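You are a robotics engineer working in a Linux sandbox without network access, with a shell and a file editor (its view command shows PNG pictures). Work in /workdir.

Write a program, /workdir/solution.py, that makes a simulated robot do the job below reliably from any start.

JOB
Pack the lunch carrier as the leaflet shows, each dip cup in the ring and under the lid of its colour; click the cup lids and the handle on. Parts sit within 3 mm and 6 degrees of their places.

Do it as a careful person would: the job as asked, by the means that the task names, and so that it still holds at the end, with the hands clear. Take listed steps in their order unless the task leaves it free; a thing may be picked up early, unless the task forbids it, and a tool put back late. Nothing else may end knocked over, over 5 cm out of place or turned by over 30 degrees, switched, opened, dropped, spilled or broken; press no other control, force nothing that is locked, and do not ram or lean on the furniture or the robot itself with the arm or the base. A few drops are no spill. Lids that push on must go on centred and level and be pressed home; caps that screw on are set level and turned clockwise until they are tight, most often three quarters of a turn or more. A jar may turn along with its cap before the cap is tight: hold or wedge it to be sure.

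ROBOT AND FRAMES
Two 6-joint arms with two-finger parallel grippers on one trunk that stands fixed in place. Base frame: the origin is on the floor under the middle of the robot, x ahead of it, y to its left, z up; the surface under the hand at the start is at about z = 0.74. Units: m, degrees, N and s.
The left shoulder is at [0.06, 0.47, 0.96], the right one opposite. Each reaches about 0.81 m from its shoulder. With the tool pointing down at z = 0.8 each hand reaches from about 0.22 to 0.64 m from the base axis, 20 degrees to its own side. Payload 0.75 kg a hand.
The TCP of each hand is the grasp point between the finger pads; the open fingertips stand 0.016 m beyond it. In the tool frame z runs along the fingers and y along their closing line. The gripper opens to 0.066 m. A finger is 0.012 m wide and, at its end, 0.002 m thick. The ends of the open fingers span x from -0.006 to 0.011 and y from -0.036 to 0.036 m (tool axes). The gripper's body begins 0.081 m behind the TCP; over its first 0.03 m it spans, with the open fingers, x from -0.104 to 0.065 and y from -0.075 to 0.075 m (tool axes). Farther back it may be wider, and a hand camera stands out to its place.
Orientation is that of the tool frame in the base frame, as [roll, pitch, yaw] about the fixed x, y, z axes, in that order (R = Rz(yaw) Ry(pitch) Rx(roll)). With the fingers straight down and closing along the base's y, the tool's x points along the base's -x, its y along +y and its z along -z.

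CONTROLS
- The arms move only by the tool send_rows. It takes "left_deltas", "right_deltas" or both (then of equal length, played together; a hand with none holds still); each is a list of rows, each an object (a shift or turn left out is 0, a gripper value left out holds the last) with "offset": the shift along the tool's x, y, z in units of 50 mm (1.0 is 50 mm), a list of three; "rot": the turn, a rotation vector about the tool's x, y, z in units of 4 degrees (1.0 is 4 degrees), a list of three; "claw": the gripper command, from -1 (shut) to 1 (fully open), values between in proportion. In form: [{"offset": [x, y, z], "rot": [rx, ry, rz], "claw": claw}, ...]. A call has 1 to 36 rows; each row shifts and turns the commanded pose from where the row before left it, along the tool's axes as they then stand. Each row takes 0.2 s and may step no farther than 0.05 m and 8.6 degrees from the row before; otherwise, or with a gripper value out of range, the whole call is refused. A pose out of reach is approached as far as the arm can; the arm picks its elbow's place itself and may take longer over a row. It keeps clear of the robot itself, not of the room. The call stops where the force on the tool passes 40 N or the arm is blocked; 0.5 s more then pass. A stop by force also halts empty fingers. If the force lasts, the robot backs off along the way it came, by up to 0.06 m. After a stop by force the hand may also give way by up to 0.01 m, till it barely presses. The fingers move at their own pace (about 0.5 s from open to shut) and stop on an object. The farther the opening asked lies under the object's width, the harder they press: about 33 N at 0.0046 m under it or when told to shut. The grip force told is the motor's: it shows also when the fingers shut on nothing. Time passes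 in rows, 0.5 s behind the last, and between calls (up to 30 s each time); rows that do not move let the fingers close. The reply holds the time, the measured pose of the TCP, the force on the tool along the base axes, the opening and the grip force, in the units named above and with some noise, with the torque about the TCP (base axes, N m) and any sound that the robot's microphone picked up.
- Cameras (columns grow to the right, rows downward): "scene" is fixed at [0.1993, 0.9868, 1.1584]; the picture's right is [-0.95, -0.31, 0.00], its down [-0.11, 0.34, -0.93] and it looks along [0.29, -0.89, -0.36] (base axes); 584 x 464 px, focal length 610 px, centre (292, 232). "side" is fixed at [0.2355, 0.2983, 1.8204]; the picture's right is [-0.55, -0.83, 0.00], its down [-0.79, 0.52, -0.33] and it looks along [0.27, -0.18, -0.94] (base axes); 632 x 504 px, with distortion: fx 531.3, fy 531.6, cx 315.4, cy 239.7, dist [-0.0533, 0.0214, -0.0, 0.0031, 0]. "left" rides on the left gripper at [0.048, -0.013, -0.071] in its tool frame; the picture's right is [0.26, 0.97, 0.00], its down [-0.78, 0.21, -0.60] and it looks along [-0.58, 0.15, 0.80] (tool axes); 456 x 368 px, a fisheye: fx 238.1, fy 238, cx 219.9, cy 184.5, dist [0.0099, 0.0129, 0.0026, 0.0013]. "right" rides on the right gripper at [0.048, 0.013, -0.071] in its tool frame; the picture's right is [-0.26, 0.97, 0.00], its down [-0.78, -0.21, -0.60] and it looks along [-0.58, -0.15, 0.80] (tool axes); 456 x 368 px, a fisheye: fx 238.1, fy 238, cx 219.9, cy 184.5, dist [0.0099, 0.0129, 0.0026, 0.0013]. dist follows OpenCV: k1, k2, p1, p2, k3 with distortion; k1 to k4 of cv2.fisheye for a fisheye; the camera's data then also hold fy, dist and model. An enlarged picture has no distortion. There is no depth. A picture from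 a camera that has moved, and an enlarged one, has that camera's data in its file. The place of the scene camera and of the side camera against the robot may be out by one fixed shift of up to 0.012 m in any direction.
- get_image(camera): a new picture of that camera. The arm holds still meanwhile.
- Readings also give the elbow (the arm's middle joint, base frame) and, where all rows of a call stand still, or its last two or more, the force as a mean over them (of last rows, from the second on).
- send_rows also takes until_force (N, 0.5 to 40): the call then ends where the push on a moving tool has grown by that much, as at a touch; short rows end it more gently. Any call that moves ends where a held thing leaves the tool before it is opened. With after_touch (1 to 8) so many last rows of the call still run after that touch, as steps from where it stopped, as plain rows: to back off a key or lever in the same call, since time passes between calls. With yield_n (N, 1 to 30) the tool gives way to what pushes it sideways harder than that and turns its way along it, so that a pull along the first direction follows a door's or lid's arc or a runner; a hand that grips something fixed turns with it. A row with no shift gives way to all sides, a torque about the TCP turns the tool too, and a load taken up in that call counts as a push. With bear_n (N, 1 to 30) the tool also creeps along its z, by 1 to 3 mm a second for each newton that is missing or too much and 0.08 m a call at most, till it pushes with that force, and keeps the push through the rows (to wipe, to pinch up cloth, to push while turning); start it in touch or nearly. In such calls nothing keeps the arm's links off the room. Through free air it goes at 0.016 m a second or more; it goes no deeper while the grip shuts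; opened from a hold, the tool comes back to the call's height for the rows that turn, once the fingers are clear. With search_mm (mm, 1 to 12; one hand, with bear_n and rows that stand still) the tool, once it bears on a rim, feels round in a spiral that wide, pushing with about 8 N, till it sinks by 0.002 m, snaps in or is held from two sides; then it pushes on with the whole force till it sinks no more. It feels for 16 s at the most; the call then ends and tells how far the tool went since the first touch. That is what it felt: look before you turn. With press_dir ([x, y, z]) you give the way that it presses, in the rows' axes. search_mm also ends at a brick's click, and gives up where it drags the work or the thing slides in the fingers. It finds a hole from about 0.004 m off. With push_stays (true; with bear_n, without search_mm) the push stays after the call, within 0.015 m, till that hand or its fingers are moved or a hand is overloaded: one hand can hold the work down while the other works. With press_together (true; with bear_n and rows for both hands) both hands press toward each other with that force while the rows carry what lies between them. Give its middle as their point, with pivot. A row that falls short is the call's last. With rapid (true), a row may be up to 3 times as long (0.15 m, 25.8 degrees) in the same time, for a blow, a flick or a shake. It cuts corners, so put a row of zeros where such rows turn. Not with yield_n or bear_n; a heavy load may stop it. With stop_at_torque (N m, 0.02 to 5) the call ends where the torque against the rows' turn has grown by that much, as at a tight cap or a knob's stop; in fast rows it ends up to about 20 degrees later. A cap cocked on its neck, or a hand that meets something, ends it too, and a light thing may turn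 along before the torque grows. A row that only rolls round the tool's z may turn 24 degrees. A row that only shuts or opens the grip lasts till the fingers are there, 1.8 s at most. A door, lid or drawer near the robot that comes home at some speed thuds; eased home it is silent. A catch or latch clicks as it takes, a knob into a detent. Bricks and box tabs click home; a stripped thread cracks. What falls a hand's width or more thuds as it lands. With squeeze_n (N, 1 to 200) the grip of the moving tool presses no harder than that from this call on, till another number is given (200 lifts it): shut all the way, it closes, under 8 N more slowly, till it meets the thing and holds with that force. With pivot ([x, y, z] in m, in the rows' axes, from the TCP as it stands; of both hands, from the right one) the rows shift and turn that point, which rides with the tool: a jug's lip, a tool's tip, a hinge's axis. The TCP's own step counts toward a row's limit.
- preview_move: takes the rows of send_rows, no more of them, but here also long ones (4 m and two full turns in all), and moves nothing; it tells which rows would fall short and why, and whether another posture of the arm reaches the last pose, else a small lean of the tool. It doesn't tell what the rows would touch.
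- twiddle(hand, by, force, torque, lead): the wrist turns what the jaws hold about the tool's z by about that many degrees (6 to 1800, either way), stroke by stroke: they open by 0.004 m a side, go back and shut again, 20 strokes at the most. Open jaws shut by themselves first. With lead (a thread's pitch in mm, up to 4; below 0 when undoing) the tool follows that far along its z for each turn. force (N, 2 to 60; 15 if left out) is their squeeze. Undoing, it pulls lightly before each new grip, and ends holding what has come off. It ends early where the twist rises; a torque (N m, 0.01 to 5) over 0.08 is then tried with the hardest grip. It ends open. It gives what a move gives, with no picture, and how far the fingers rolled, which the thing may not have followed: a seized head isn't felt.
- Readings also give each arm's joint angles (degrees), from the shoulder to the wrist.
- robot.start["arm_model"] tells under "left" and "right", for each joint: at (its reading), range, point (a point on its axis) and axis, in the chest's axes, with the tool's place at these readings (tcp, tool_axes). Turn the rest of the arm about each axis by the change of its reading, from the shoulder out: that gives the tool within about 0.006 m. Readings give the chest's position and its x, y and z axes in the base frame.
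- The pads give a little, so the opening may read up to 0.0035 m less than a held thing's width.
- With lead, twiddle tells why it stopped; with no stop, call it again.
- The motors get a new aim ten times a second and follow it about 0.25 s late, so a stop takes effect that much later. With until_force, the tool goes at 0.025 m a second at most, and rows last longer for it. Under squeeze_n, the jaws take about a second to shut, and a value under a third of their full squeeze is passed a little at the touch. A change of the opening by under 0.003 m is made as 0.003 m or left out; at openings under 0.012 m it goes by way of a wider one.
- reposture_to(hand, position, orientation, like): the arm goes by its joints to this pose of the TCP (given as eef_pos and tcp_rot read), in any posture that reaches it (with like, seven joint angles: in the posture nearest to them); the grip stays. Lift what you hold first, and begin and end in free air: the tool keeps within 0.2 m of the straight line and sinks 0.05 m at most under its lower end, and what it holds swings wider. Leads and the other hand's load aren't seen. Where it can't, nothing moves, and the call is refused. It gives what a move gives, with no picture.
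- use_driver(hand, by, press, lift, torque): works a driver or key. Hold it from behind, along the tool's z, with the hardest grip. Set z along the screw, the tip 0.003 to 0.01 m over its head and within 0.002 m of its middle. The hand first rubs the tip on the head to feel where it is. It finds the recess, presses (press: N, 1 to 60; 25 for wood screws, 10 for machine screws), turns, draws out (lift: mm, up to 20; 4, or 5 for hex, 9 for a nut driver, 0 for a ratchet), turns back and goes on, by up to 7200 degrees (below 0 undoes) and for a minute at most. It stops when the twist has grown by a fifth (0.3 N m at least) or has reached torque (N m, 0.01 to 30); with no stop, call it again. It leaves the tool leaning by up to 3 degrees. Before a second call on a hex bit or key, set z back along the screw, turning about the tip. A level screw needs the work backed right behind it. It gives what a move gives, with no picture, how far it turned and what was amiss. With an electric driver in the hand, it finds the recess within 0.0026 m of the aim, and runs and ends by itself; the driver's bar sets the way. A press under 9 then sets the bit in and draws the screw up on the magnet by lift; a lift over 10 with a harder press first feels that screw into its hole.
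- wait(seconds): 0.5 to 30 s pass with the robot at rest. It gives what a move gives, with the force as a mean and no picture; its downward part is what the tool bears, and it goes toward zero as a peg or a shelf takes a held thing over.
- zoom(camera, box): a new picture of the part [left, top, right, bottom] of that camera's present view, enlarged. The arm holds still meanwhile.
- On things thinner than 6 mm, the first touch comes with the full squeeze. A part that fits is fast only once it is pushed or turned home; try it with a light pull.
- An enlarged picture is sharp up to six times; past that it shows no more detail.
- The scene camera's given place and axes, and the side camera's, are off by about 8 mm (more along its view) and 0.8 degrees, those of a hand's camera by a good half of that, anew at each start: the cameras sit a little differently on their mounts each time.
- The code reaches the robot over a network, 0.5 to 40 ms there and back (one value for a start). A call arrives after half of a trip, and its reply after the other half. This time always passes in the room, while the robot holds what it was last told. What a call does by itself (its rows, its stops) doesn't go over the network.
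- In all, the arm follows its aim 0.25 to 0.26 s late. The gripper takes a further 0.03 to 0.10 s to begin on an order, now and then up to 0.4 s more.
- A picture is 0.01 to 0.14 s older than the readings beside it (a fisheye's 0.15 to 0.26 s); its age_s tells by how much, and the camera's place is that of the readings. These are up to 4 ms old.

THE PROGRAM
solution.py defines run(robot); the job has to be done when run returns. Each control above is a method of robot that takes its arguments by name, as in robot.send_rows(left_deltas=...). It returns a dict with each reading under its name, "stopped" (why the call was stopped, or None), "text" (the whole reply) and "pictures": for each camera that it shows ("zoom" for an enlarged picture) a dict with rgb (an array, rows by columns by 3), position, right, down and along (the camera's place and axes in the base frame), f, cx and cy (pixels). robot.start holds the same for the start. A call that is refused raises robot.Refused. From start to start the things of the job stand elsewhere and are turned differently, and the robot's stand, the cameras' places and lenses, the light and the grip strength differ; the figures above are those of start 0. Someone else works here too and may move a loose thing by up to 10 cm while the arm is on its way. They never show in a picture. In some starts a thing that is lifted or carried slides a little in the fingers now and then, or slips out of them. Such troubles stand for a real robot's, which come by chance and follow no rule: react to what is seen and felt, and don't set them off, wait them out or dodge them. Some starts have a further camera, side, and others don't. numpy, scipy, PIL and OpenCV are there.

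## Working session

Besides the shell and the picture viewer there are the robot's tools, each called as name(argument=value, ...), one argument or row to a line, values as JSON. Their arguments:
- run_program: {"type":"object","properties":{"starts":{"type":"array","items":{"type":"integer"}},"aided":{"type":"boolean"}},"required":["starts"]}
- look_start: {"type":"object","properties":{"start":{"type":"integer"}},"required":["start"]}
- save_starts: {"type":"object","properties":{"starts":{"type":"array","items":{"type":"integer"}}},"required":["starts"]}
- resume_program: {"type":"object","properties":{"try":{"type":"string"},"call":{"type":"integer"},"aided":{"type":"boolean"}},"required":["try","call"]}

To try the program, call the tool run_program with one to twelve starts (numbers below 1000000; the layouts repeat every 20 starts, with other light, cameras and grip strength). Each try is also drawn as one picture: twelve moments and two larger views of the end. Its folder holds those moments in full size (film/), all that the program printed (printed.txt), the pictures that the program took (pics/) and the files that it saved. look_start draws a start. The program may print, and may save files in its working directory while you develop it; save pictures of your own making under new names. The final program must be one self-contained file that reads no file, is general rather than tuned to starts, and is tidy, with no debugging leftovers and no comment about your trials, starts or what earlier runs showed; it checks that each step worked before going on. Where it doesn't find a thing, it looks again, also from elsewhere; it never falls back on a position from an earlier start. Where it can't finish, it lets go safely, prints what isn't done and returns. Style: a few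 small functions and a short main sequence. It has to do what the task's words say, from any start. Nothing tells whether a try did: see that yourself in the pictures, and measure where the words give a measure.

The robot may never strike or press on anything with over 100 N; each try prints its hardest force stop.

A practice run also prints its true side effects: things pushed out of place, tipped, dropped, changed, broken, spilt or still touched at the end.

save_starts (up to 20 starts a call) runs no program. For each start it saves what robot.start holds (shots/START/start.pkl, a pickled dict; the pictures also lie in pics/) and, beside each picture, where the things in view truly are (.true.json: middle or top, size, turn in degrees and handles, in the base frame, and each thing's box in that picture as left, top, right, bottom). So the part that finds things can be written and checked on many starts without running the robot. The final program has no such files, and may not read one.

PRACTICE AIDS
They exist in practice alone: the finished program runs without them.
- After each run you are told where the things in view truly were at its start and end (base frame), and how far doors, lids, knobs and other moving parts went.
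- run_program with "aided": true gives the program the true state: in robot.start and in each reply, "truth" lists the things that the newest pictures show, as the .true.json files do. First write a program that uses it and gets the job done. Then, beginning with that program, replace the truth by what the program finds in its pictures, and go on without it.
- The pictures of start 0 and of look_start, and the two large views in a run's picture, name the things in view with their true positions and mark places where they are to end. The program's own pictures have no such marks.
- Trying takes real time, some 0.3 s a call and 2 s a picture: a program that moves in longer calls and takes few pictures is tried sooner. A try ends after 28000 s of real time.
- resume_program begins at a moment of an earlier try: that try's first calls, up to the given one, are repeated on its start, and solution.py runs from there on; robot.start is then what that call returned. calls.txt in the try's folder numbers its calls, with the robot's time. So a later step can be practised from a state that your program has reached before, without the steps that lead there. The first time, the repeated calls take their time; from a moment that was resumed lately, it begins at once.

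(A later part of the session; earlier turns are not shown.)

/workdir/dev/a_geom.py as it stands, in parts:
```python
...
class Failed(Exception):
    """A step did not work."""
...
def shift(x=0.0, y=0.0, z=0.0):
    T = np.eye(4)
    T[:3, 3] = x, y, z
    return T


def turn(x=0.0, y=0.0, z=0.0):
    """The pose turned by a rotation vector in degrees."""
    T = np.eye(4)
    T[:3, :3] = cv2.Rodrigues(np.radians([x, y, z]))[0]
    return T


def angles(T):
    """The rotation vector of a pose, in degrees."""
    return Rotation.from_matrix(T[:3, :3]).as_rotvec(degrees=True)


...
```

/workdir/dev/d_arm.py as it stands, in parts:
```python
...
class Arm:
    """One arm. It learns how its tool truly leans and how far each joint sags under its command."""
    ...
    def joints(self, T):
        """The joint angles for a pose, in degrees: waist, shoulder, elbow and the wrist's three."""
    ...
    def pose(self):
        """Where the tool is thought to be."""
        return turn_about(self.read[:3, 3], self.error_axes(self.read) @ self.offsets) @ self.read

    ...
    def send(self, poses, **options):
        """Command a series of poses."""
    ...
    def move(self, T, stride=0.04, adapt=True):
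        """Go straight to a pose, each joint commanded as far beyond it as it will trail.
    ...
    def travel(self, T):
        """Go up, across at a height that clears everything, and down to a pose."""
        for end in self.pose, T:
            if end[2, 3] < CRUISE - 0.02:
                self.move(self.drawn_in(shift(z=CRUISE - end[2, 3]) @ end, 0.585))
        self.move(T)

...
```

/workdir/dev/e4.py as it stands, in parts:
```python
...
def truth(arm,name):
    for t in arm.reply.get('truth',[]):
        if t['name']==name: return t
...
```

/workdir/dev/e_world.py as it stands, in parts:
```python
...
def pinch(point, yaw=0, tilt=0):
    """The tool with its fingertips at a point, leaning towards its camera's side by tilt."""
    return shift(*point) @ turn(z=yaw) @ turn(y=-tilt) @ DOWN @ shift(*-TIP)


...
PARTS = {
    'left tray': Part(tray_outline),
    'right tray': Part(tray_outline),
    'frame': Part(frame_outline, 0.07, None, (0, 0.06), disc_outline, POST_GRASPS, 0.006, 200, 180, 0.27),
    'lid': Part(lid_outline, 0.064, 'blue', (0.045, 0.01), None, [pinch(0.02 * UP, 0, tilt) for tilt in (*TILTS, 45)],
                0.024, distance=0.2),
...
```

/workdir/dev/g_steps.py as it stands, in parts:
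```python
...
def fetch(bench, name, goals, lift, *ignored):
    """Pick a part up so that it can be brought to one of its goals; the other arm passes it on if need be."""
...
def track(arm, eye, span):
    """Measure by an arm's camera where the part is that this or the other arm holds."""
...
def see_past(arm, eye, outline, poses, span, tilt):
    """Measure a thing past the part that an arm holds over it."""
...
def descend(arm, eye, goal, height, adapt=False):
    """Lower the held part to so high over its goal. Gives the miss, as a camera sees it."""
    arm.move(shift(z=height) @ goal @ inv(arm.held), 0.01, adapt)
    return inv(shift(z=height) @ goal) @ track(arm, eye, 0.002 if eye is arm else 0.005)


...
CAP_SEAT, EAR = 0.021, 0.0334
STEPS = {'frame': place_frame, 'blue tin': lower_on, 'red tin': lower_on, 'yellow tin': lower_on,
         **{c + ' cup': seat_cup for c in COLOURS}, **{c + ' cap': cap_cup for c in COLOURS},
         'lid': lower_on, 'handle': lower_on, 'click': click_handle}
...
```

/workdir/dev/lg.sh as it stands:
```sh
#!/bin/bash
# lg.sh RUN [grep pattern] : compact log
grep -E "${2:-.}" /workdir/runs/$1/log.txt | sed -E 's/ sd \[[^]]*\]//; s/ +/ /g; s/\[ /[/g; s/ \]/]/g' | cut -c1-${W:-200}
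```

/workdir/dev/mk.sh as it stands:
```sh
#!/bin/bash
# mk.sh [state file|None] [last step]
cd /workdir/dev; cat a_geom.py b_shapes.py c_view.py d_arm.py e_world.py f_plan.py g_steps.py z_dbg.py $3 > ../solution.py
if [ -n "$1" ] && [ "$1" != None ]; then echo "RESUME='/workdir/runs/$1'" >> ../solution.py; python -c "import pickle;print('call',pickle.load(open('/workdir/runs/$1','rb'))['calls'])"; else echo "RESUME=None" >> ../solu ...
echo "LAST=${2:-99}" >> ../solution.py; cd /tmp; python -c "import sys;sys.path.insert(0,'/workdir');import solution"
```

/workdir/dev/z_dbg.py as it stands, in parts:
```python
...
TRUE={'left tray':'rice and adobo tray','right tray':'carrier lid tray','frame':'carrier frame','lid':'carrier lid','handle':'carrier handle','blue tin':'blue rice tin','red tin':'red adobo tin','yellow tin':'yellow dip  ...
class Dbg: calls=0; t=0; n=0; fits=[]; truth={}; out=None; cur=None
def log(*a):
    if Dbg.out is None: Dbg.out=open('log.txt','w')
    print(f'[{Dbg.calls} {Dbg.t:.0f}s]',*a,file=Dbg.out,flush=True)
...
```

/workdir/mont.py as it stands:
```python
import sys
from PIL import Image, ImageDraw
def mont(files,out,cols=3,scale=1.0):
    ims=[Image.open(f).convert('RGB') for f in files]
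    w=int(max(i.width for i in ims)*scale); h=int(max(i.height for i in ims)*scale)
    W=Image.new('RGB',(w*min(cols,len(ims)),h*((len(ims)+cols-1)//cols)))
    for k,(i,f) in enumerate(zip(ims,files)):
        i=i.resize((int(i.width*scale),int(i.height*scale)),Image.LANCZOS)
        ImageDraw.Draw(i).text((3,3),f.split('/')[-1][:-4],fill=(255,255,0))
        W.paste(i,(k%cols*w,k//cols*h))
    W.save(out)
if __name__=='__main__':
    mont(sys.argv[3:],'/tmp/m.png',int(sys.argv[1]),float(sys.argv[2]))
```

```bash
cd /workdir/dev; ./lg.sh 020_start0 'STEP|MISS|ERROR|SOUND|STOP|confirm' | cut -c1-150 ;  ./lg.sh 020_start0 | sed -n '/track<centre_on red cap/,/ERROR/p' | cut -c1-190; ./lg.sh 020_start1 | sed -n '/plan green cap/,/ERROR/p' | cut -c1-190
```

```text
[0 0s] STEP 0 survey [] cpu 1
[29 29s] STEP 1 place_frame ('frame',) cpu 22
[131 230s] STEP 2 lower_on ('blue tin',) cpu 53
[153 262s] MISS blue tin h 153 [1. 0.9 2.9] [0.3 -0.2 0.2]
[155 264s] MISS blue tin h 134 [-0. -0.6 -0.1] [0.2 -0.1 0.1]
[157 265s] MISS blue tin h 118 [0.4 0.1 0.3] [0.1 -0.1 0.]
[159 267s] MISS blue tin h 83 [0.5 0.3 0.5] [-0.1 -0.1 0.2]
[161 269s] MISS blue tin h 48 [-0.1 0.7 2.6] [-0.2 -0.1 0.1]
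[163 271s] MISS blue tin h 13 [0.9 0.1 0.4] [-0.2 -0. 0.1]
[165 272s] MISS blue tin h 3 [0.4 0.7 1.] [-0.1 0.1 0.1]
[167 274s] MISS blue tin h -4 [0.5 -0.1 3.9] [-0.4 0.1 -0.1]
[170 278s] fit#48 confirm<lower_on blue tin q 0.68 [394.1 96.8 747.5] yaw 0.4 lean [0.3 -0.1] moved [0. -0.1 -0.7] | true [397. 94. 772.] yaw -180.0 t
[171 282s] STEP 3 lower_on ('red tin',) cpu 57
[193 316s] MISS red tin h 108 [0.6 0.3 1.6] [0. -0.6 -0.]
[195 317s] MISS red tin h 89 [0.8 -0.3 0.5] [-0.1 -0.4 -0.2]
[197 319s] MISS red tin h 73 [0.1 0.4 0.3] [0.3 0. 0.]
[199 321s] MISS red tin h 38 [-0.4 -0.8 0.8] [0.2 0.2 0.]
[201 322s] MISS red tin h 3 [-0.8 -0.6 1.] [-0.1 0.2 0.1]
[203 324s] MISS red tin h -4 [-0.6 -0.1 4.5] [-0.2 0.1 -0.]
[206 328s] fit#60 confirm<lower_on red tin q 0.66 [392.9 97.7 792.4] yaw 0.3 lean [0.3 0.] moved [0.1 -0.3 0.1] | true [396. 94. 817.] yaw -179.0 tilt
[207 332s] STEP 4 lower_on ('yellow tin',) cpu 60
[230 365s] MISS yellow tin h 63 [0.7 -0.5 4.] [-0.1 -0.2 0.]
[232 367s] MISS yellow tin h 44 [0.6 0.4 -0.4] [-0. -0.3 0.1]
[234 368s] MISS yellow tin h 28 [0.3 0.2 0.3] [-0.3 -0.4 -0.1]
[236 370s] MISS yellow tin h 3 [0.1 0.2 1.8] [-0.2 -0.3 -0.]
[238 371s] MISS yellow tin h -4 [0.7 -0.4 3.9] [-0.1 -0.1 0.3]
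[241 375s] fit#71 confirm<lower_on yellow tin q 0.75 [394.3 97.3 838.] yaw 0.8 lean [0.1 0.2] moved [-0.1 0. -0.2] | true [397. 93. 862.] yaw 1.0 tilt
[243 381s] STEP 5 seat_cup ('red cup',) cpu 62
[265 414s] MISS red cup h 30 [-1.5 1.5 0.9] [0.3 0.5 0.3]
[268 415s] MISS red cup h 10 [1.1 -1. -0.8] [0.1 -0. 0.2]
[271 418s] MISS red cup h 10 [1.1 0. 0.1] [0.1 -0. -0.]
[274 420s] MISS red cup h 10 [-0.9 -0. -0.6] [-0.4 0.1 -0.3]
[277 422s] MISS red cup h 10 [-1.2 0.7 1.7] [0.1 0.2 0.]
[280 425s] MISS red cup h 10 [-0.7 -0.5 -0.9] [0.3 0.2 0.]
[283 427s] MISS red cup h 10 [-0.9 -0.4 0.4] [-0.2 0.1 0.2]
[285 428s] MISS red cup h -2 [-0.2 0.7 2.4] [-0.1 0.1 0.1]
[288 432s] fit#89 confirm<seat_cup red cup q 0.81 [368.9 77.4 844.] yaw -148.8 lean [0.5 1.5] moved [0.2 -0.2 -1.4] | true [368. 75. 858.] yaw 66.0 ti
[288 432s] STEP 6 seat_cup ('yellow cup',) cpu 65
[307 463s] MISS yellow cup h 30 [0.3 -1.7 1.8] [-0.4 0.2 0.1]
[310 465s] MISS yellow cup h 10 [0.5 -0.7 -0.6] [-0.2 -0. 0.2]
[313 467s] MISS yellow cup h 10 [-0.9 -1. 0.6] [-0. 0.1 0.2]
[316 470s] MISS yellow cup h 10 [0.4 -0.7 0.7] [-0.1 -0.2 -0.4]
[319 472s] MISS yellow cup h 10 [0.4 -0.3 -0.] [-0.2 -0.3 0.]
[321 473s] MISS yellow cup h -2 [0.3 0.3 2.3] [-0.3 -0.2 0.2]
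[324 477s] fit#101 confirm<seat_cup yellow cup q 0.84 [395.9 132.1 845.6] yaw 93.2 lean [-0.6 -0.3] moved [-0.2 0.4 0.3] | true [396. 128. 858.] yaw -
[324 477s] STEP 7 seat_cup ('green cup',) cpu 67
[343 506s] MISS green cup h 30 [0.9 1.3 0.8] [0.3 -0.1 -0.2]
[346 507s] MISS green cup h 10 [-0.4 0.8 1.1] [-0.1 -0. -0.2]
[349 510s] MISS green cup h 10 [-0.6 0.3 0.2] [-0.1 -0.3 0.3]
[351 511s] MISS green cup h -2 [-0.5 0.1 4.2] [-0.2 -0.1 -0.2]
[354 515s] fit#111 confirm<seat_cup green cup q 0.80 [427.8 81.6 842.7] yaw -28.8 lean [-0.7 -1.9] moved [-0.9 0.3 0.1] | true [426. 77. 858.] yaw 126
[354 515s] STEP 8 cap_cup ('red cap',) cpu 68
[373 543s] MISS red cap h 30 [-1.6 1.9 2.4] [-0. 0.1 0.2]
[376 545s] MISS red cap h 10 [-0.5 -0.6 -1.2] [0. 0. 0.1]
[379 547s] MISS red cap h 10 [-1.4 -0. 2.4] [0.4 0.3 0.1]
[382 550s] MISS red cap h 10 [0.4 -1.5 0.5] [0.1 0.3 -0.3]
[385 552s] MISS red cap h 10 [-0.5 -1.2 1.8] [0.2 0.4 0.1]
[388 555s] MISS red cap h 10 [-0.7 0.8 -0.3] [-0.3 0.3 0.]
[391 557s] MISS red cap h 10 [0.1 1.8 2.1] [0.2 0. -0.1]
[393 558s] MISS red cap h -2 [-0.6 1. 6.6] [0.4 -0. 0.]
[396 561s] MISS red cap h 10 [-1.1 -1.6 -2.8] [-0.6 0.1 0.1]
[399 564s] MISS red cap h 10 [1.1 -0.3 -1.3] [-0.3 0.1 0.3]
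[402 566s] MISS red cap h 10 [0.3 1. -1.3] [-0.2 0.4 0.1]
[405 568s] MISS red cap h 10 [1.4 -0.1 -0.] [-0.2 0.3 -0.1]
[408 571s] MISS red cap h 10 [0.4 1.6 -0.3] [-0.1 0.9 -0.3]
[411 573s] MISS red cap h 10 [-0.7 -1.3 -0.6] [-0.1 0.6 0.]
[413 574s] MISS red cap h -2 [0.9 0.8 5.2] [0.2 0. 0.]
[416 578s] fit#132 confirm<cap_cup red cap q 0.60 [368.5 77.4 867.9] yaw -148.7 lean [-1.5 -0.2] moved [1.3 1.9 1.9] | true [370. 77. 874.] yaw -65.0 
[416 578s] ERROR Traceback (most recent call last):
 confirm(bench, arm, name, goal, PARTS[name].outline)
 File "solution.py", line 956, in confirm
[370 541s] fit#114 track<centre_on red cap q 0.72 [370.8 80. 934.4] yaw -148.8 lean [-0.5 0.4] moved [-0.1 0.5 0.1] | true [370. 77. 940.] yaw -62.0 tilt 1 foot [0.934, 0.946]
[371 541s] fit#115 see_past<centre_on red cup q 0.80 [367.8 78. 863.7] yaw -148.8 lean [-0.6 0.7] moved [-0.3 0. -2.4] | true [368. 76. 858.] yaw 66.0 tilt 0 foot [0.845, 0.872]
[372 543s] move l descend to [365.6 77. 912.6] miss [2. -1.1 2.3] 0.2deg q [-12. 82. 105.] F [4. -2.3 4.5] gap 38.7
[373 543s] fit#116 track<descend red cap q 0.68 [370.1 77.1 896.1] yaw -148.6 lean [-0.7 0.8] moved [0.3 0.3 0.2] | true [369. 74. 901.] yaw -62.0 tilt 1 foot [0.895, 0.907]
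[373 543s] MISS red cap h 30 [-1.6 1.9 2.4] [-0. 0.1 0.2]
[374 543s] fit#117 see_past<centre_on red cup q 0.81 [367.9 78.3 864.6] yaw -148.8 lean [-0.5 0.8] moved [0.1 0.3 0.9] | true [368. 76. 858.] yaw 66.0 tilt 0 foot [0.845, 0.872]
[375 545s] move l descend to [365.5 77.2 893.4] miss [-0.3 0.2 -1.4] 0.1deg q [-12. 78. 106.] F [5.1 -5.3 3.6] gap 38.7
[376 545s] fit#118 track<descend red cap q 0.64 [368. 79.1 873.4] yaw -148.7 lean [-0.5 0.8] moved [0.5 0.6 0.2] | true [367. 76. 878.] yaw -62.0 tilt 1 foot [0.872, 0.884]
[376 545s] MISS red cap h 10 [-0.5 -0.6 -1.2] [0. 0. 0.1]
[377 546s] move l steer to [365.5 78. 906.1] miss [0.7 1.1 -1.] 0.3deg q [-12. 80. 105.] F [3.6 -4.1 -4.1] gap 38.7
[378 547s] move l descend to [365.4 77.2 893.3] miss [1. 0.5 2.3] 0.4deg q [-12. 78. 106.] F [2.1 -3.5 4.8] gap 38.7
[379 547s] fit#119 track<descend red cap q 0.63 [369. 79. 877.] yaw -148.7 lean [-0.4 1.2] moved [0. 0.3 0.1] | true [368. 76. 882.] yaw -62.0 tilt 2 foot [0.876, 0.888]
[379 547s] MISS red cap h 10 [-1.4 -0. 2.4] [0.4 0.3 0.1]
[380 549s] move l steer to [366.3 77.9 909.7] miss [0. 1.6 -2.1] 0.5deg q [-11. 80. 105.] F [-1.2 2.5 -7.4] gap 38.7
[381 550s] move l descend to [365.4 77.2 893.3] miss [-1.5 0.7 0.3] 0.3deg q [-12. 78. 106.] F [0.8 -0.8 3.2] gap 38.7
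[382 550s] fit#120 track<descend red cap q 0.68 [366.7 79.3 875.1] yaw -149.1 lean [-0.6 1.] moved [0.3 0.3 0.1] | true [366. 76. 880.] yaw -63.0 tilt 1 foot [0.874, 0.886]
[382 550s] MISS red cap h 10 [0.4 -1.5 0.5] [0.1 0.3 -0.3]
[383 551s] move l steer to [364. 78.2 907.7] miss [-0.4 1.6 -2.6] 0.4deg q [-11. 80. 106.] F [-1.4 2.3 -7.5] gap 38.7
[384 552s] move l descend to [365.3 77.1 893.2] miss [-0.4 1.1 1.9] 0.4deg q [-12. 78. 106.] F [2.4 -2.3 5.3] gap 38.7
[385 552s] fit#121 track<descend red cap q 0.66 [367.7 79.5 876.4] yaw -148.7 lean [-0.6 1.3] moved [0.1 0.2 -0.1] | true [367. 77. 881.] yaw -62.0 tilt 2 foot [0.875, 0.887]
[385 552s] MISS red cap h 10 [-0.5 -1.2 1.8] [0.2 0.4 0.1]
[386 554s] move l steer to [364.9 78.4 909.] miss [-0.3 -0.2 -4.9] 0.6deg q [-12. 80. 105.] F [-2.3 2.5 -7.3] gap 38.7
[387 555s] move l descend to [365.3 77.1 893.1] miss [1. -0.7 -0.3] 0.3deg q [-12. 78. 106.] F [3. -3.7 5.5] gap 38.7
[388 555s] fit#122 track<descend red cap q 0.64 [368.9 78. 874.2] yaw -148.8 lean [-0.9 0.9] moved [0. 0.3 -0.] | true [368. 75. 879.] yaw -62.0 tilt 2 foot [0.873, 0.885]
[388 555s] MISS red cap h 10 [-0.7 0.8 -0.3] [-0.3 0.3 0.]
[389 556s] move l steer to [366.4 76.8 906.9] miss [-1. 0.2 -4.5] 0.7deg q [-12. 81. 105.] F [-1.8 2. -7.] gap 38.7
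[390 557s] move l descend to [365.4 77.2 893.3] miss [0.6 -1.6 2.3] 0.2deg q [-12. 78. 106.] F [9.5 -10.5 1.6] gap 38.7
[391 557s] fit#123 track<descend red cap q 0.67 [368.7 76.6 876.7] yaw -148.9 lean [-0.4 0.9] moved [0.2 0. -0.2] | true [368. 74. 882.] yaw -63.0 tilt 1 foot [0.876, 0.888]
[391 557s] MISS red cap h 10 [0.1 1.8 2.1] [0.2 0. -0.1]
[392 558s] move l descend to [365.4 77.2 881.3] miss [0.7 -1. 5.8] 0.6deg q [-12. 76. 106.] F [3.1 -3. 15.1] gap 38.7
[393 558s] fit#124 track<descend red cap q 0.53 [368.8 77.7 869.1] yaw -148.8 lean [-0.2 1.] moved [0.1 0.6 0.7] | true [368. 74. 874.] yaw -62.0 tilt 5 foot [0.866, 0.882]
[393 558s] MISS red cap h -2 [-0.6 1. 6.6] [0.4 -0. 0.]
[394 560s] move l centre_on to [366.1 76.2 907.4] miss [-0.8 1.9 -6.2] 0.5deg q [-12. 79. 106.] F [-0.9 1.8 -7.4] gap 38.7
[395 561s] move l descend to [365.2 76.7 892.8] miss [-0.3 1.7 -3.] 0.4deg q [-12. 77. 106.] F [-0.2 0.4 3.6] gap 38.7
[396 561s] fit#125 track<descend red cap q 0.56 [368. 80.3 871.8] yaw -148.8 lean [-1.1 0.5] moved [0.6 0.2 0.3] | true [367. 77. 877.] yaw -62.0 tilt 6 foot [0.869, 0.885]
[396 561s] MISS red cap h 10 [-1.1 -1.6 -2.8] [-0.6 0.1 0.1]
[397 562s] move l steer to [365.2 78.4 903.7] miss [0.5 1.1 -3.1] 0.4deg q [-12. 80. 105.] F [-0.2 1. -7.4] gap 38.7
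[398 564s] move l descend to [365. 76.5 892.5] miss [-1. 0.4 -0.8] 0.3deg q [-12. 77. 106.] F [3.1 -3.6 5.4] gap 38.7
[399 564s] fit#126 track<descend red cap q 0.56 [366.8 78. 873.3] yaw -148.5 lean [-0.9 0.7] moved [-0. -0.7 -0.5] | true [366. 75. 879.] yaw -62.0 tilt 6 foot [0.871, 0.887]
[399 564s] MISS red cap h 10 [1.1 -0.3 -1.3] [-0.3 0.1 0.3]
[400 565s] move l steer to [364.3 77.1 905.8] miss [0.7 0.8 -3.7] 0.5deg q [-12. 79. 105.] F [-2. 1.8 -6.7] gap 38.7
[401 566s] move l descend to [365.3 77.5 893.1] miss [0.8 -1.5 -1.1] 0.3deg q [-12. 77. 106.] F [1.9 -3.4 4.4] gap 38.7
[402 566s] fit#127 track<descend red cap q 0.57 [368.1 77.3 873.3] yaw -148.8 lean [-0.9 1.] moved [-0.6 0.4 -0.2] | true [368. 74. 879.] yaw -62.0 tilt 6 foot [0.871, 0.888]
[402 566s] MISS red cap h 10 [0.3 1. -1.3] [-0.2 0.4 0.1]
[403 567s] move l steer to [366.2 76.1 906.1] miss [0.6 1.3 -3.1] 0.3deg q [-12. 79. 105.] F [-0.3 1.4 -6.5] gap 38.7
[404 568s] move l descend to [366. 77.3 893.4] miss [-0.6 0.1 0.7] 0.2deg q [-13. 77. 106.] F [2.7 -4. 5.] gap 38.7
[405 568s] fit#128 track<descend red cap q 0.57 [366.6 77.6 874.5] yaw -148.9 lean [-0.9 1.] moved [-0.6 -0.8 -0.7] | true [367. 75. 881.] yaw -62.0 tilt 5 foot [0.873, 0.889]
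[405 568s] MISS red cap h 10 [1.4 -0.1 -0.] [-0.2 0.3 -0.1]
[406 570s] move l steer to [365.6 77.6 908.1] miss [0.3 0.2 -3.1] 0.2deg q [-12. 79. 106.] F [-1.5 1.6 -6.5] gap 38.7
[407 571s] move l descend to [366.9 78.4 894.2] miss [0.6 -1.5 0.2] 0.5deg q [-13. 77. 107.] F [2.5 -2.8 5.1] gap 38.7
[408 571s] fit#129 track<descend red cap q 0.60 [368.4 76.8 874.3] yaw -149.2 lean [-1.1 1.5] moved [-0.2 -0. -0.6] | true [369. 75. 882.] yaw -62.0 tilt 5 foot [0.874, 0.89]
[408 571s] MISS red cap h 10 [0.4 1.6 -0.3] [-0.1 0.9 -0.3]
[409 572s] move l steer to [367.6 77.2 908.2] miss [0.2 1.9 -3.6] 0.4deg q [-12. 78. 106.] F [-1.8 0.7 -6.8] gap 38.7
[410 573s] move l descend to [367.4 78.9 894.5] miss [-0.3 0.9 -0.4] 0.2deg q [-13. 76. 107.] F [2.8 -3.3 5.1] gap 38.7
[411 573s] fit#130 track<descend red cap q 0.61 [367.8 79.7 874.] yaw -148.8 lean [-0.9 1.3] moved [0.2 0.5 -0.2] | true [369. 78. 881.] yaw -62.0 tilt 5 foot [0.874, 0.889]
[411 573s] MISS red cap h 10 [-0.7 -1.3 -0.6] [-0.1 0.6 0.]
[412 574s] move l descend to [367.3 78.9 882.3] miss [0.7 -0.1 4.6] 0.2deg q [-14. 75. 108.] F [0.5 0.1 8.8] gap 38.7
[413 574s] fit#131 track<descend red cap q 0.59 [367.4 77.1 867.8] yaw -148.8 lean [-0.4 0.9] moved [-1.2 -1. 0.6] | true [370. 77. 874.] yaw -65.0 tilt 10 foot [0.865, 0.883]
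[413 574s] MISS red cap h -2 [0.9 0.8 5.2] [0.2 0. 0.]
[414 576s] grip l (0.0477,) gap 47.7 force 0.1
[415 578s] move l let_go to [376.8 86. 935.5] miss [-1. 1.1 -2.6] 0.3deg q [-14. 83. 107.] F [-2.8 1.4 -7.6] gap 47.7
[416 578s] fit#132 confirm<cap_cup red cap q 0.60 [368.5 77.4 867.9] yaw -148.7 lean [-1.5 -0.2] moved [1.3 1.9 1.9] | true [370. 77. 874.] yaw -65.0 tilt 10 foot [0.865, 0.883]
[416 578s] ERROR Traceback (most recent call last):
[76 125s] plan green cap 0.1s None
[76 125s] plan green cap 0.3s right start [545.4 -252. 737.9] yaw 30.0 lean [-0. -0.] axis [0.21, 0.0, -0.98] goal [250. 56.6 740.] yaw 75.0 lean [0. 0.] clear 24 23
[77 147s] move l park to [416.5 350.2 1020.] miss [3.6 1.1 0.5] 0.5deg q [1. 71. -4.] F [-0.3 1.4 -7.5] gap 46.4
[78 148s] move l park to [300. 380. 1050.] miss [3. 1.7 3.7] 1.1deg q [1. 89. -21.] F [9.6 -3.2 3.3] gap 46.4
[79 149s] grip r (0.066,) gap 65.8 force 0.1
[80 152s] move r hover_over to [536.8 -256.9 1020.] miss [-0.4 2.7 4.9] 0.6deg q [4. 80. -8.] F [-15.5 -7.5 -6.] gap 65.8
[81 154s] move r hover_over to [536.8 -256.9 818.2] miss [-6.1 -1.3 4.3] 0.6deg q [5. 46. -10.] F [2.2 0.9 5.] gap 65.8
[82 154s] fit#28 examine<pick_up green cap q 0.71 [544.3 -248.7 742.3] yaw 30.0 lean [-0.2 0.1] moved [-2.1 -0.5 3.3] | true [543. -248. 749.] yaw -170.0 tilt 0 foot [0.744, 0.755]
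[83 155s] move r pick_up to [535.3 -254. 809.6] miss [-4.9 -2.1 2.8] 0.2deg q [4. 45. -9.] F [-7.8 -3.5 4.4] gap 65.8
[84 156s] grip r (0.055,) gap 55.2 force 0.0
[85 156s] fit#29 pick_up<fetch green cap q 0.74 [544.2 -249. 743.2] yaw 30.0 lean [-0. 0.] moved [-0.1 -0.1 0.9] | true [543. -248. 749.] yaw -170.0 tilt 0 foot [0.744, 0.755]
[86 157s] move r pick_up to [539.7 -251.6 786.] miss [-4.2 -1.5 -1.] 0.7deg q [4. 44. -9.] F [-10.8 -4.6 2.8] gap 55.2
[87 159s] move r pick_up to [544.2 -249. 761.6] miss [0.3 -0.7 1.2] 0.3deg q [4. 41. -9.] F [-4.3 -2.3 4.4] gap 55.2
[88 160s] grip r (0,) gap 38.2 force 17.9
[89 162s] move r pick_up to [545.4 -249.2 802.9] miss [-2.3 -0.3 -6.2] 0.9deg q [4. 46. -9.] F [0.5 0.1 -7.] gap 38.2
[90 164s] move r set_down to [543.1 -249.5 1020.] miss [5.5 0.9 1.5] 0.3deg q [4. 82. -8.] F [-9. -2.9 -1.] gap 38.2
[91 168s] move r set_down to [251. 57.3 1020.] miss [2.5 5.3 2.3] 0.9deg q [3. 86. -7.] F [-5.3 -13. -3.9] gap 38.2
[92 171s] move r set_down to [251. 57.3 794.6] miss [2.7 -1.4 6.6] 1.2deg q [3. 48. -8.] F [0.8 1.4 4.3] gap 38.2
[93 171s] fit#30 track<set_down green cap q 0.77 [254.5 56.7 782.] yaw 74.9 lean [-1.5 0.6] moved [-0.6 0.3 -1.] | true [254. 56. 787.] yaw -124.0 tilt 1 foot [0.781, 0.793]
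[94 172s] move r set_down to [249.3 56.1 777.2] miss [2.5 -0.4 3.2] 0.8deg q [3. 47. -8.] F [-4.5 -14.3 2.9] gap 38.2
[95 174s] move r set_down to [249.3 56.1 755.2] miss [2.9 0.7 11.4] 1.0deg q [3. 45. -8.] F [-2.3 -9.4 7.6] gap 38.2
[96 176s] grip r (0.0472,) gap 47.2 force 0.1
[97 177s] move r let_go to [249. 46.2 815.7] miss [-0.5 -1.2 0.3] 0.3deg q [3. 50. -7.] F [5.7 14.7 -6.1] gap 47.2
[97 177s] plan green cap 0.2s left start [250. 56.6 740.] yaw -45.0 lean [0. 0.] axis [0.41, 0.0, -0.91] goal [430. 496.6 744.] yaw -90.0 lean [0. 0.] clear 48 8
[98 180s] move r park to [248.5 45. 1020.] miss [1.1 4.6 6.6] 0.5deg q [2. 85. -7.] F [-6.5 -18.7 -8.3] gap 47.2
[99 184s] move r park to [300. -380. 1050.] miss [-1.7 4.2 11.3] 2.5deg q [3. 88. 17.] F [9.4 3. 2.] gap 47.2
[100 185s] grip l (0.066,) gap 65.9 force 0.1
[101 188s] move l hover_over to [230.3 76.2 1020.] miss [-4.6 -0.5 -4.8] 1.3deg q [14. 60. -32.] F [-3. 10.4 -3.1] gap 65.9
[102 190s] move l hover_over to [230.3 76.2 816.3] miss [-4.6 1.1 8.6] 0.9deg q [26. 26. -47.] F [0.1 -3.4 4.4] gap 65.9
[103 190s] fit#31 examine<pick_up green cap q 0.72 [257.5 61.5 731.6] yaw -45.0 lean [0. 0.7] moved [4.1 -3.3 -6.5] | true [252. 57. 745.] yaw -124.0 tilt 0 foot [0.74, 0.751]
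[104 191s] move l pick_up to [240.4 78.3 795.3] miss [-6.5 -1.1 20.2] 0.7deg q [28. 23. -49.] F [0.4 -1.9 5.1] gap 65.9
[105 192s] grip l (0.055,) gap 55.0 force 0.1
[106 192s] fit#32 pick_up<fetch green cap q 0.78 [256.9 60.7 736.5] yaw -45.0 lean [0.1 0.2] moved [-0.3 -0.8 4.9] | true [252. 57. 745.] yaw -124.0 tilt 0 foot [0.74, 0.751]
[107 194s] move l pick_up to [247.1 70.4 777.3] miss [-8.7 5.7 26.] 0.5deg q [29. 22. -49.] F [-4.5 9. 4.4] gap 55.0
[108 196s] move l pick_up to [254.4 63.1 754.5] miss [-5.3 4. 27.5] 0.9deg q [32. 19. -52.] F [-2.7 9.7 8.6] gap 55.0
[109 198s] grip l (0,) gap 0.0 force 0.1
[109 198s] ERROR Traceback (most recent call last):
```

```bash
cd /workdir/dev; cat > x_cap.py <<'E'

def tt(n):
    t=Dbg.truth[TRUE[n]]; return f"{np.array(t['centre'])*1e3} tilt {t['tilt']}"
def cap_cup(bench, name):
    colour = PARTS[name].colour; seat=CAP_SEAT; below=partial(cup_top_outline, colour)
    goals = [bench.places[colour + ' ring'] @ shift(z=seat) @ turn(z=a) for a in (0, -12, 12, -24, 24)]
    arm, goal = fetch(bench, name, goals, 0.07, colour + ' ring', colour + ' cup')
    arm.travel(shift(z=0.07) @ goal @ inv(arm.held))
    track(arm, arm, 0.008)
    outline = partial(placed, below, shift(z=-seat))
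    for k in range(16):
        goal = see_past(arm, arm, outline, [goal], 0.012, 1)[0]
        descend(arm, arm, goal, 0.03, adapt=True)
        goal = see_past(arm, arm, outline, [goal], 0.002, 0.5)[0]
        g=goal@turn(z=135*k)@shift(0.002)@turn(z=-135*k)
        m0=descend(arm, arm, g, 0.01, adapt=True); m0=inv(goal)@arm.pose@arm.held
        descend(arm, arm, g, -0.001); m1=inv(goal)@arm.pose@arm.held; a=tt(name); f1=arm.force[2]
        c=arm.command
        arm.send([shift(*0.0035*min(1,j/4,(28-j)/4)*np.array([np.cos(j*np.pi/5),np.sin(j*np.pi/5),0]))@c for j in range(1,29)])
        f2=arm.force[2]
        m2=inv(goal)@track(arm,arm,0.002)
        log('RES',k,'at10',m0[:3,3]*1e3,'land',m1[:3,3]*1e3,a,f1,'| after',m2[:3,3]*1e3,tt(name),f2,'cup',tt(colour+' cup'),'clicks',arm.clicks)
        if arm.clicks: raise Failed('snapped')
        arm.move(shift(z=0.07)@goal@inv(arm.held),0.012); track(arm,arm,0.008)
STEPS['red cap']=cap_cup
E
./mk.sh 020_start0/state8.pkl 9 x_cap.py
```

```text
call 354
```

resume_program(
  try="020_start0",
  call=354,
  aided=true,
)

```text
start 0: the program ran to its end; ended at 608 s after 74 calls; force stops 0; side effects: baon cup lid0 is still touched; picture: runs/021_start0/film.png
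truly, at the start (base frame, m): carrier frame middle [0.491, 0.145, 0.824], turned -113.0 degrees; blue rice tin middle [0.45, 0.48, 0.769], turned -90.0 degrees; red adobo tin middle [0.61, 0.48, 0.769], turned -90.0 degrees; yellow dip tin middle [0.433, -0.064, 0.769], turned 90.0 degrees; red dip cup middle [0.631, 0.297, 0.757], turned 140.0 degrees; yellow dip cup middle [0.386, 0.337, 0.757], turned 89.0 degrees; green dip cup middle [0.558, 0.357, 0.757], turned 140.0 degrees; carrier lid middle [0.595, -0.09, 0.759], turned 1.0 degrees; red cup lid middle [0.453, 0.353, 0.749], turned 71.0 degrees; yellow cup lid middle [0.6, -0.322, 0.745], turned 6.0 degrees; green cup lid middle [0.673, -0.237, 0.749], turned -16.0 degrees; carrier handle middle [0.475, -0.24, 0.775], turned 0.0 degrees; carrier lid tray middle [0.53, -0.14, 0.748], turned -90.0 degrees; rice and adobo tray middle [0.53, 0.43, 0.746], turned -90.0 degrees
truly, at the end (base frame, m): carrier frame middle [0.397, 0.093, 0.824], turned 1.0 degrees; blue rice tin middle [0.397, 0.093, 0.772], turned -180.0 degrees; red adobo tin middle [0.396, 0.094, 0.817], turned -179.0 degrees; yellow dip tin middle [0.396, 0.093, 0.862], turned 0.0 degrees; red dip cup middle [0.366, 0.077, 0.858], turned 64.0 degrees; yellow dip cup middle [0.395, 0.128, 0.858], turned -163.0 degrees; green dip cup middle [0.425, 0.077, 0.858], turned 125.0 degrees; carrier lid middle [0.595, -0.09, 0.759], turned 1.0 degrees; red cup lid middle [0.378, 0.083, 0.872], turned -72.0 degrees; yellow cup lid middle [0.512, 0.388, 0.749], turned 5.0 degrees; green cup lid middle [0.531, 0.551, 0.749], turned -15.0 degrees; carrier handle middle [0.475, -0.24, 0.775], turned 0.0 degrees; carrier lid tray middle [0.53,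 -0.14, 0.748], turned -90.0 degrees; rice and adobo tray middle [0.531, 0.43, 0.746], turned -90.0 degrees; lunch carrier leaflet middle [0.823, 0.131, 0.873], turned -91.0 degrees
step 8 Failed('the red cap is not seen in the hand')
```

```bash
cd /workdir/dev; W=230 ./lg.sh 021_start0 'RES|SOUND'; ./lg.sh 021_start0 | sed -n '/RES 3/,/ERROR/p' | cut -c1-190 | tail -32; cd ../runs/021_start0; python /workdir/mont.py 4 .75 $(ls f0*.jpg | tail -12)
```

```text
[380 553s] RES 0 at10 [1.5 -0.3 10.2] land [1.5 1.3 2.3] [366. 74. 874.] tilt 11 11.3 | after [0.7 -0.2 1.4] [367. 75. 872.] tilt 1 4.0 cup [367. 75. 858.] tilt 1 clicks 0
[392 566s] RES 1 at10 [-1.6 1.1 11.6] land [-1. 0.9 0.7] [368. 76. 872.] tilt 3 7.0 | after [-1.8 1.4 0.9] [369. 76. 872.] tilt 1 1.6 cup [369. 76. 858.] tilt 0 clicks 0
[404 580s] RES 2 at10 [-0.7 -1.9 11.3] land [1.2 -0.2 0.6] [367. 77. 872.] tilt 5 7.6 | after [1.8 -0.6 -0.4] [367. 77. 871.] tilt 1 6.0 cup [367. 77. 858.] tilt 1 clicks 0
[416 594s] RES 3 at10 [-0.2 0.6 9.3] land [0.7 2.4 1.2] [367. 75. 872.] tilt 4 7.9 | after [1.6 2.8 0.5] [367. 75. 872.] tilt 1 2.3 cup [367. 75. 858.] tilt 1 clicks 0
[416 594s] RES 3 at10 [-0.2 0.6 9.3] land [0.7 2.4 1.2] [367. 75. 872.] tilt 4 7.9 | after [1.6 2.8 0.5] [367. 75. 872.] tilt 1 2.3 cup [367. 75. 858.] tilt 1 clicks 0
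[417 596s] move l cap_cup to [366. 81.1 952.2] miss [-1.2 -1.4 -2.5] 0.4deg q [-4. 83. 101.] F [-1.2 0.4 -7.1] gap 38.7
[418 596s] fit#31 track<cap_cup red cap q 0.63 [366.9 80.4 932.7] yaw -148.8 lean [0.1 0.2] moved [-0.8 0.2 0.5] | true [366. 77. 939.] yaw -65.0 tilt 1 foot [0.933, 0.944]
[419 596s] fit#32 see_past<cap_cup red cup q 0.62 [373.9 84.4 861.3] yaw -148.6 lean [-1.3 3.2] moved [0.4 -0. -2.] | true [367. 75. 858.] yaw 67.0 tilt 0 foot [0.845, 0.872]
[420 599s] move l descend to [371.1 83.5 908.] miss [0.9 0. 2.1] 0.3deg q [-0. 75. 99.] F [3. -3.2 5.7] gap 38.7
[421 599s] fit#33 track<descend red cap q 0.64 [375.2 84.5 893.3] yaw -148.5 lean [-1.2 3.5] moved [0.4 0.1 -0.1] | true [374. 81. 899.] yaw -65.0 tilt 4 foot [0.892, 0.906]
[421 599s] MISS red cap h 30 [-1.3 0.6 1.9] [0.3 0.1 0.1]
[422 599s] fit#34 see_past<cap_cup red cup q 0.75 [375. 85.9 861.5] yaw -148.6 lean [-1.3 3.2] moved [1.1 1.5 0.2] | true [367. 75. 858.] yaw 67.0 tilt 0 foot [0.845, 0.872]
[423 600s] move l descend to [373.8 85.9 888.1] miss [0.6 -1.4 1.1] 0.2deg q [-1. 72. 100.] F [3.4 -5.6 5.8] gap 38.7
[424 600s] fit#35 track<descend red cap q 0.73 [377.3 85.5 872.6] yaw -148.6 lean [-1. 3.4] moved [0.1 -0. -0.1] | true [376. 82. 879.] yaw -65.0 tilt 4 foot [0.872, 0.885]
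[424 600s] MISS red cap h 10 [0.1 1.6 1.] [0.3 0. 0.]
[425 602s] move l descend to [373.8 85.9 877.1] miss [2.1 -1.5 6.] 0.7deg q [-1. 70. 100.] F [4.2 -5.3 8.8] gap 38.4
[426 602s] fit#36 track<descend red cap q 0.46 [378.7 84.8 867.4] yaw -148.4 lean [-0.7 3.5] moved [-0.2 -0.4 0.8] | true [378. 82. 873.] yaw -70.0 tilt 23 foot [0.86, 0.887]
[426 602s] MISS red cap h -1 [-1.1 2.9 6.7] [0.6 0. 0.1]
[428 608s] fit#37 track<cap_cup red cap q 0.42 [378.4 86. 864.6] yaw -148.5 lean [-0.7 3.6] moved [0.1 -0.2 -0.7] | true [378. 83. 872.] yaw -72.0 tilt 32 foot [0.855, 0.889]
[428 608s] ERROR Traceback (most recent call last):
```

View /tmp/m.png

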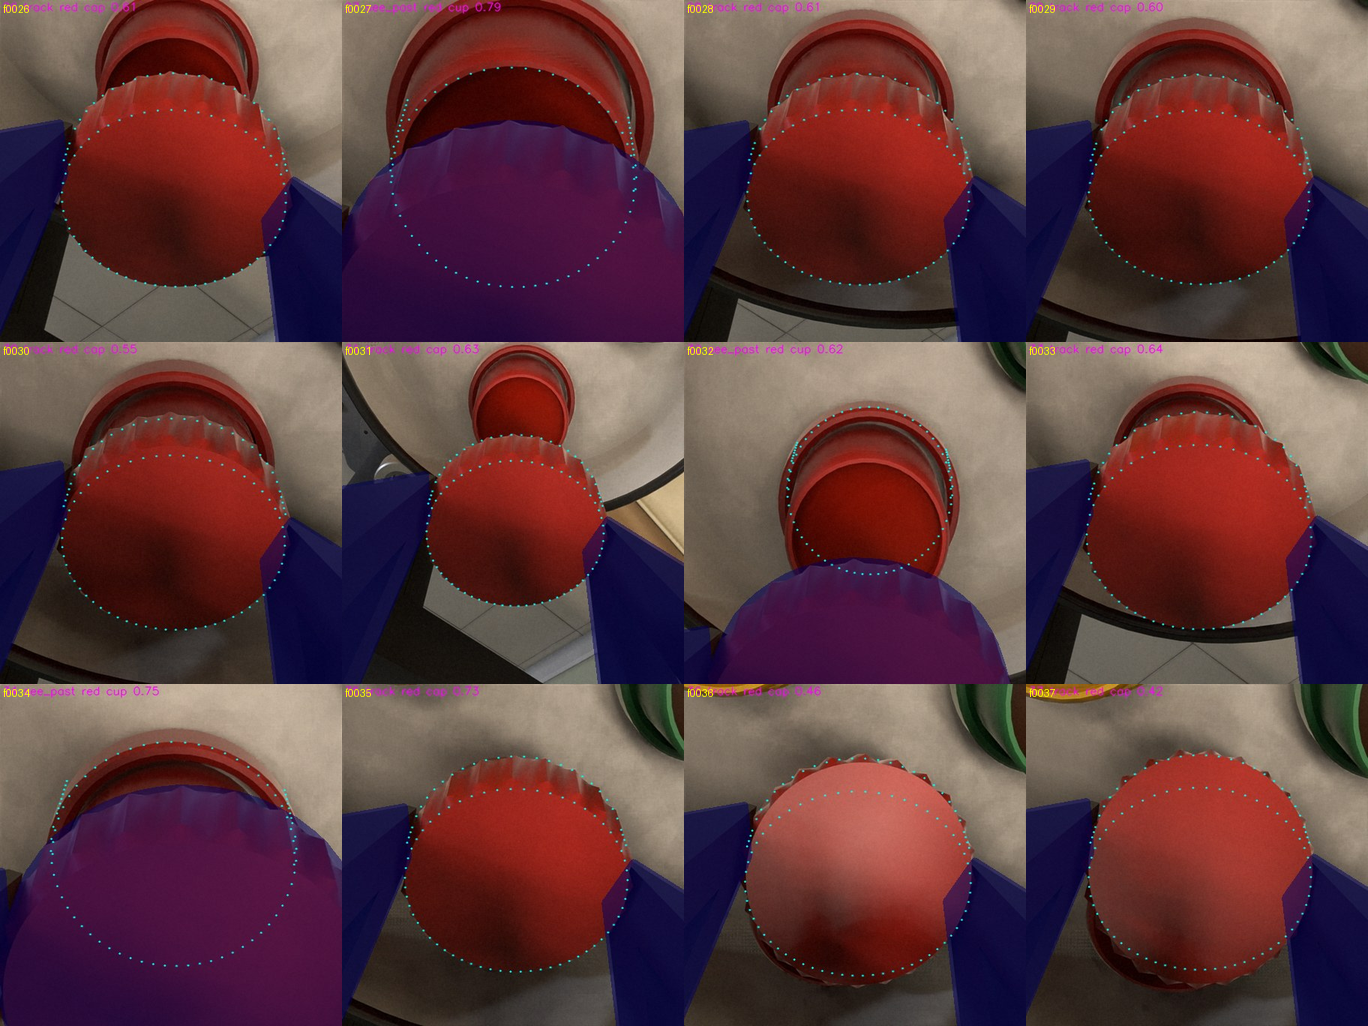

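```bash
cd /workdir/dev
cat > x_prev.py <<'E'

def run(robot):
    f=open('log.txt','w'); S=robot.start
    R=shift(*S['left_eef_pos']); R[:3,:3]=Rotation.from_euler('xyz',S['left_tcp_rot'],degrees=True).as_matrix()
    print(S['text'],file=f)
    a=Arm.__new__(Arm); a.shoulder=np.array([.06,.47,.96])
    def prev(T):
        st=inv(R)@T; r=robot.preview_move(left_deltas=[{'offset':(st[:3,3]/.05).tolist(),'rot':(angles(st)/4).tolist()}])
        print(T[:3,3]*1e3,a.joints(T),{k:v for k,v in r.items() if k!='pictures'},file=f)
    prev(shift(z=-.05)@R); prev(shift(z=-.02)@R); prev(shift(.05,z=-.06)@R); prev(shift(0,.05,z=-.06)@R); prev(shift(-.03,0,z=-.06)@R)
    for tilt in 0,12,24,36:
        for yaw in -90,-45,0: prev(pinch((.25,.057,.742),yaw,tilt))
E
./mk.sh None 9 x_prev.py
```

```text
(no output)
```

resume_program(
  try="020_start1",
  call=102,
  aided=true,
)

```text
start 1: the program ran to its end; ended at 190 s after 17 calls; force stops 0; side effects: none; picture: runs/022_start1/film.png
truly, at the start (base frame, m): carrier frame middle [0.486, 0.112, 0.824], turned -5.0 degrees; blue rice tin middle [0.35, 0.43, 0.769], turned -90.0 degrees; red adobo tin middle [0.51, 0.43, 0.769], turned -90.0 degrees; yellow dip tin middle [0.333, -0.108, 0.769], turned -84.0 degrees; red dip cup middle [0.572, 0.309, 0.757], turned 117.0 degrees; yellow dip cup middle [0.322, 0.306, 0.757], turned -108.0 degrees; green dip cup middle [0.465, 0.285, 0.757], turned -90.0 degrees; carrier lid middle [0.508, -0.125, 0.759], turned 83.0 degrees; red cup lid middle [0.397, 0.285, 0.749], turned -90.0 degrees; yellow cup lid middle [0.426, -0.373, 0.745], turned -71.0 degrees; green cup lid middle [0.543, -0.248, 0.749], turned -170.0 degrees; carrier handle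 middle [0.339, -0.294, 0.755], turned 118.0 degrees; carrier lid tray middle [0.43, -0.19, 0.748], turned -90.0 degrees; rice and adobo tray middle [0.43, 0.38, 0.746], turned -90.0 degrees
truly, at the end (base frame, m): carrier frame middle [0.486, 0.112, 0.824], turned -5.0 degrees; blue rice tin middle [0.35, 0.43, 0.769], turned -90.0 degrees; red adobo tin middle [0.51, 0.43, 0.769], turned -90.0 degrees; yellow dip tin middle [0.333, -0.108, 0.769], turned -84.0 degrees; red dip cup middle [0.572, 0.309, 0.757], turned 117.0 degrees; yellow dip cup middle [0.322, 0.306, 0.757], turned -108.0 degrees; green dip cup middle [0.465, 0.285, 0.757], turned -90.0 degrees; carrier lid middle [0.508, -0.125, 0.759], turned 84.0 degrees; red cup lid middle [0.397, 0.285, 0.749], turned -90.0 degrees; yellow cup lid middle [0.429, 0.344, 0.749], turned -59.0 degrees; green cup lid middle [0.252, 0.057, 0.745], turned -124.0 degrees; carrier handle middle [0.339, -0.294, 0.755], turned 118.0 degrees; carrier lid tray middle [0.43, -0.19, 0.748], turned -90.0 degrees; rice and adobo tray middle [0.43, 0.38, 0.746], turned -90.0 degrees
```

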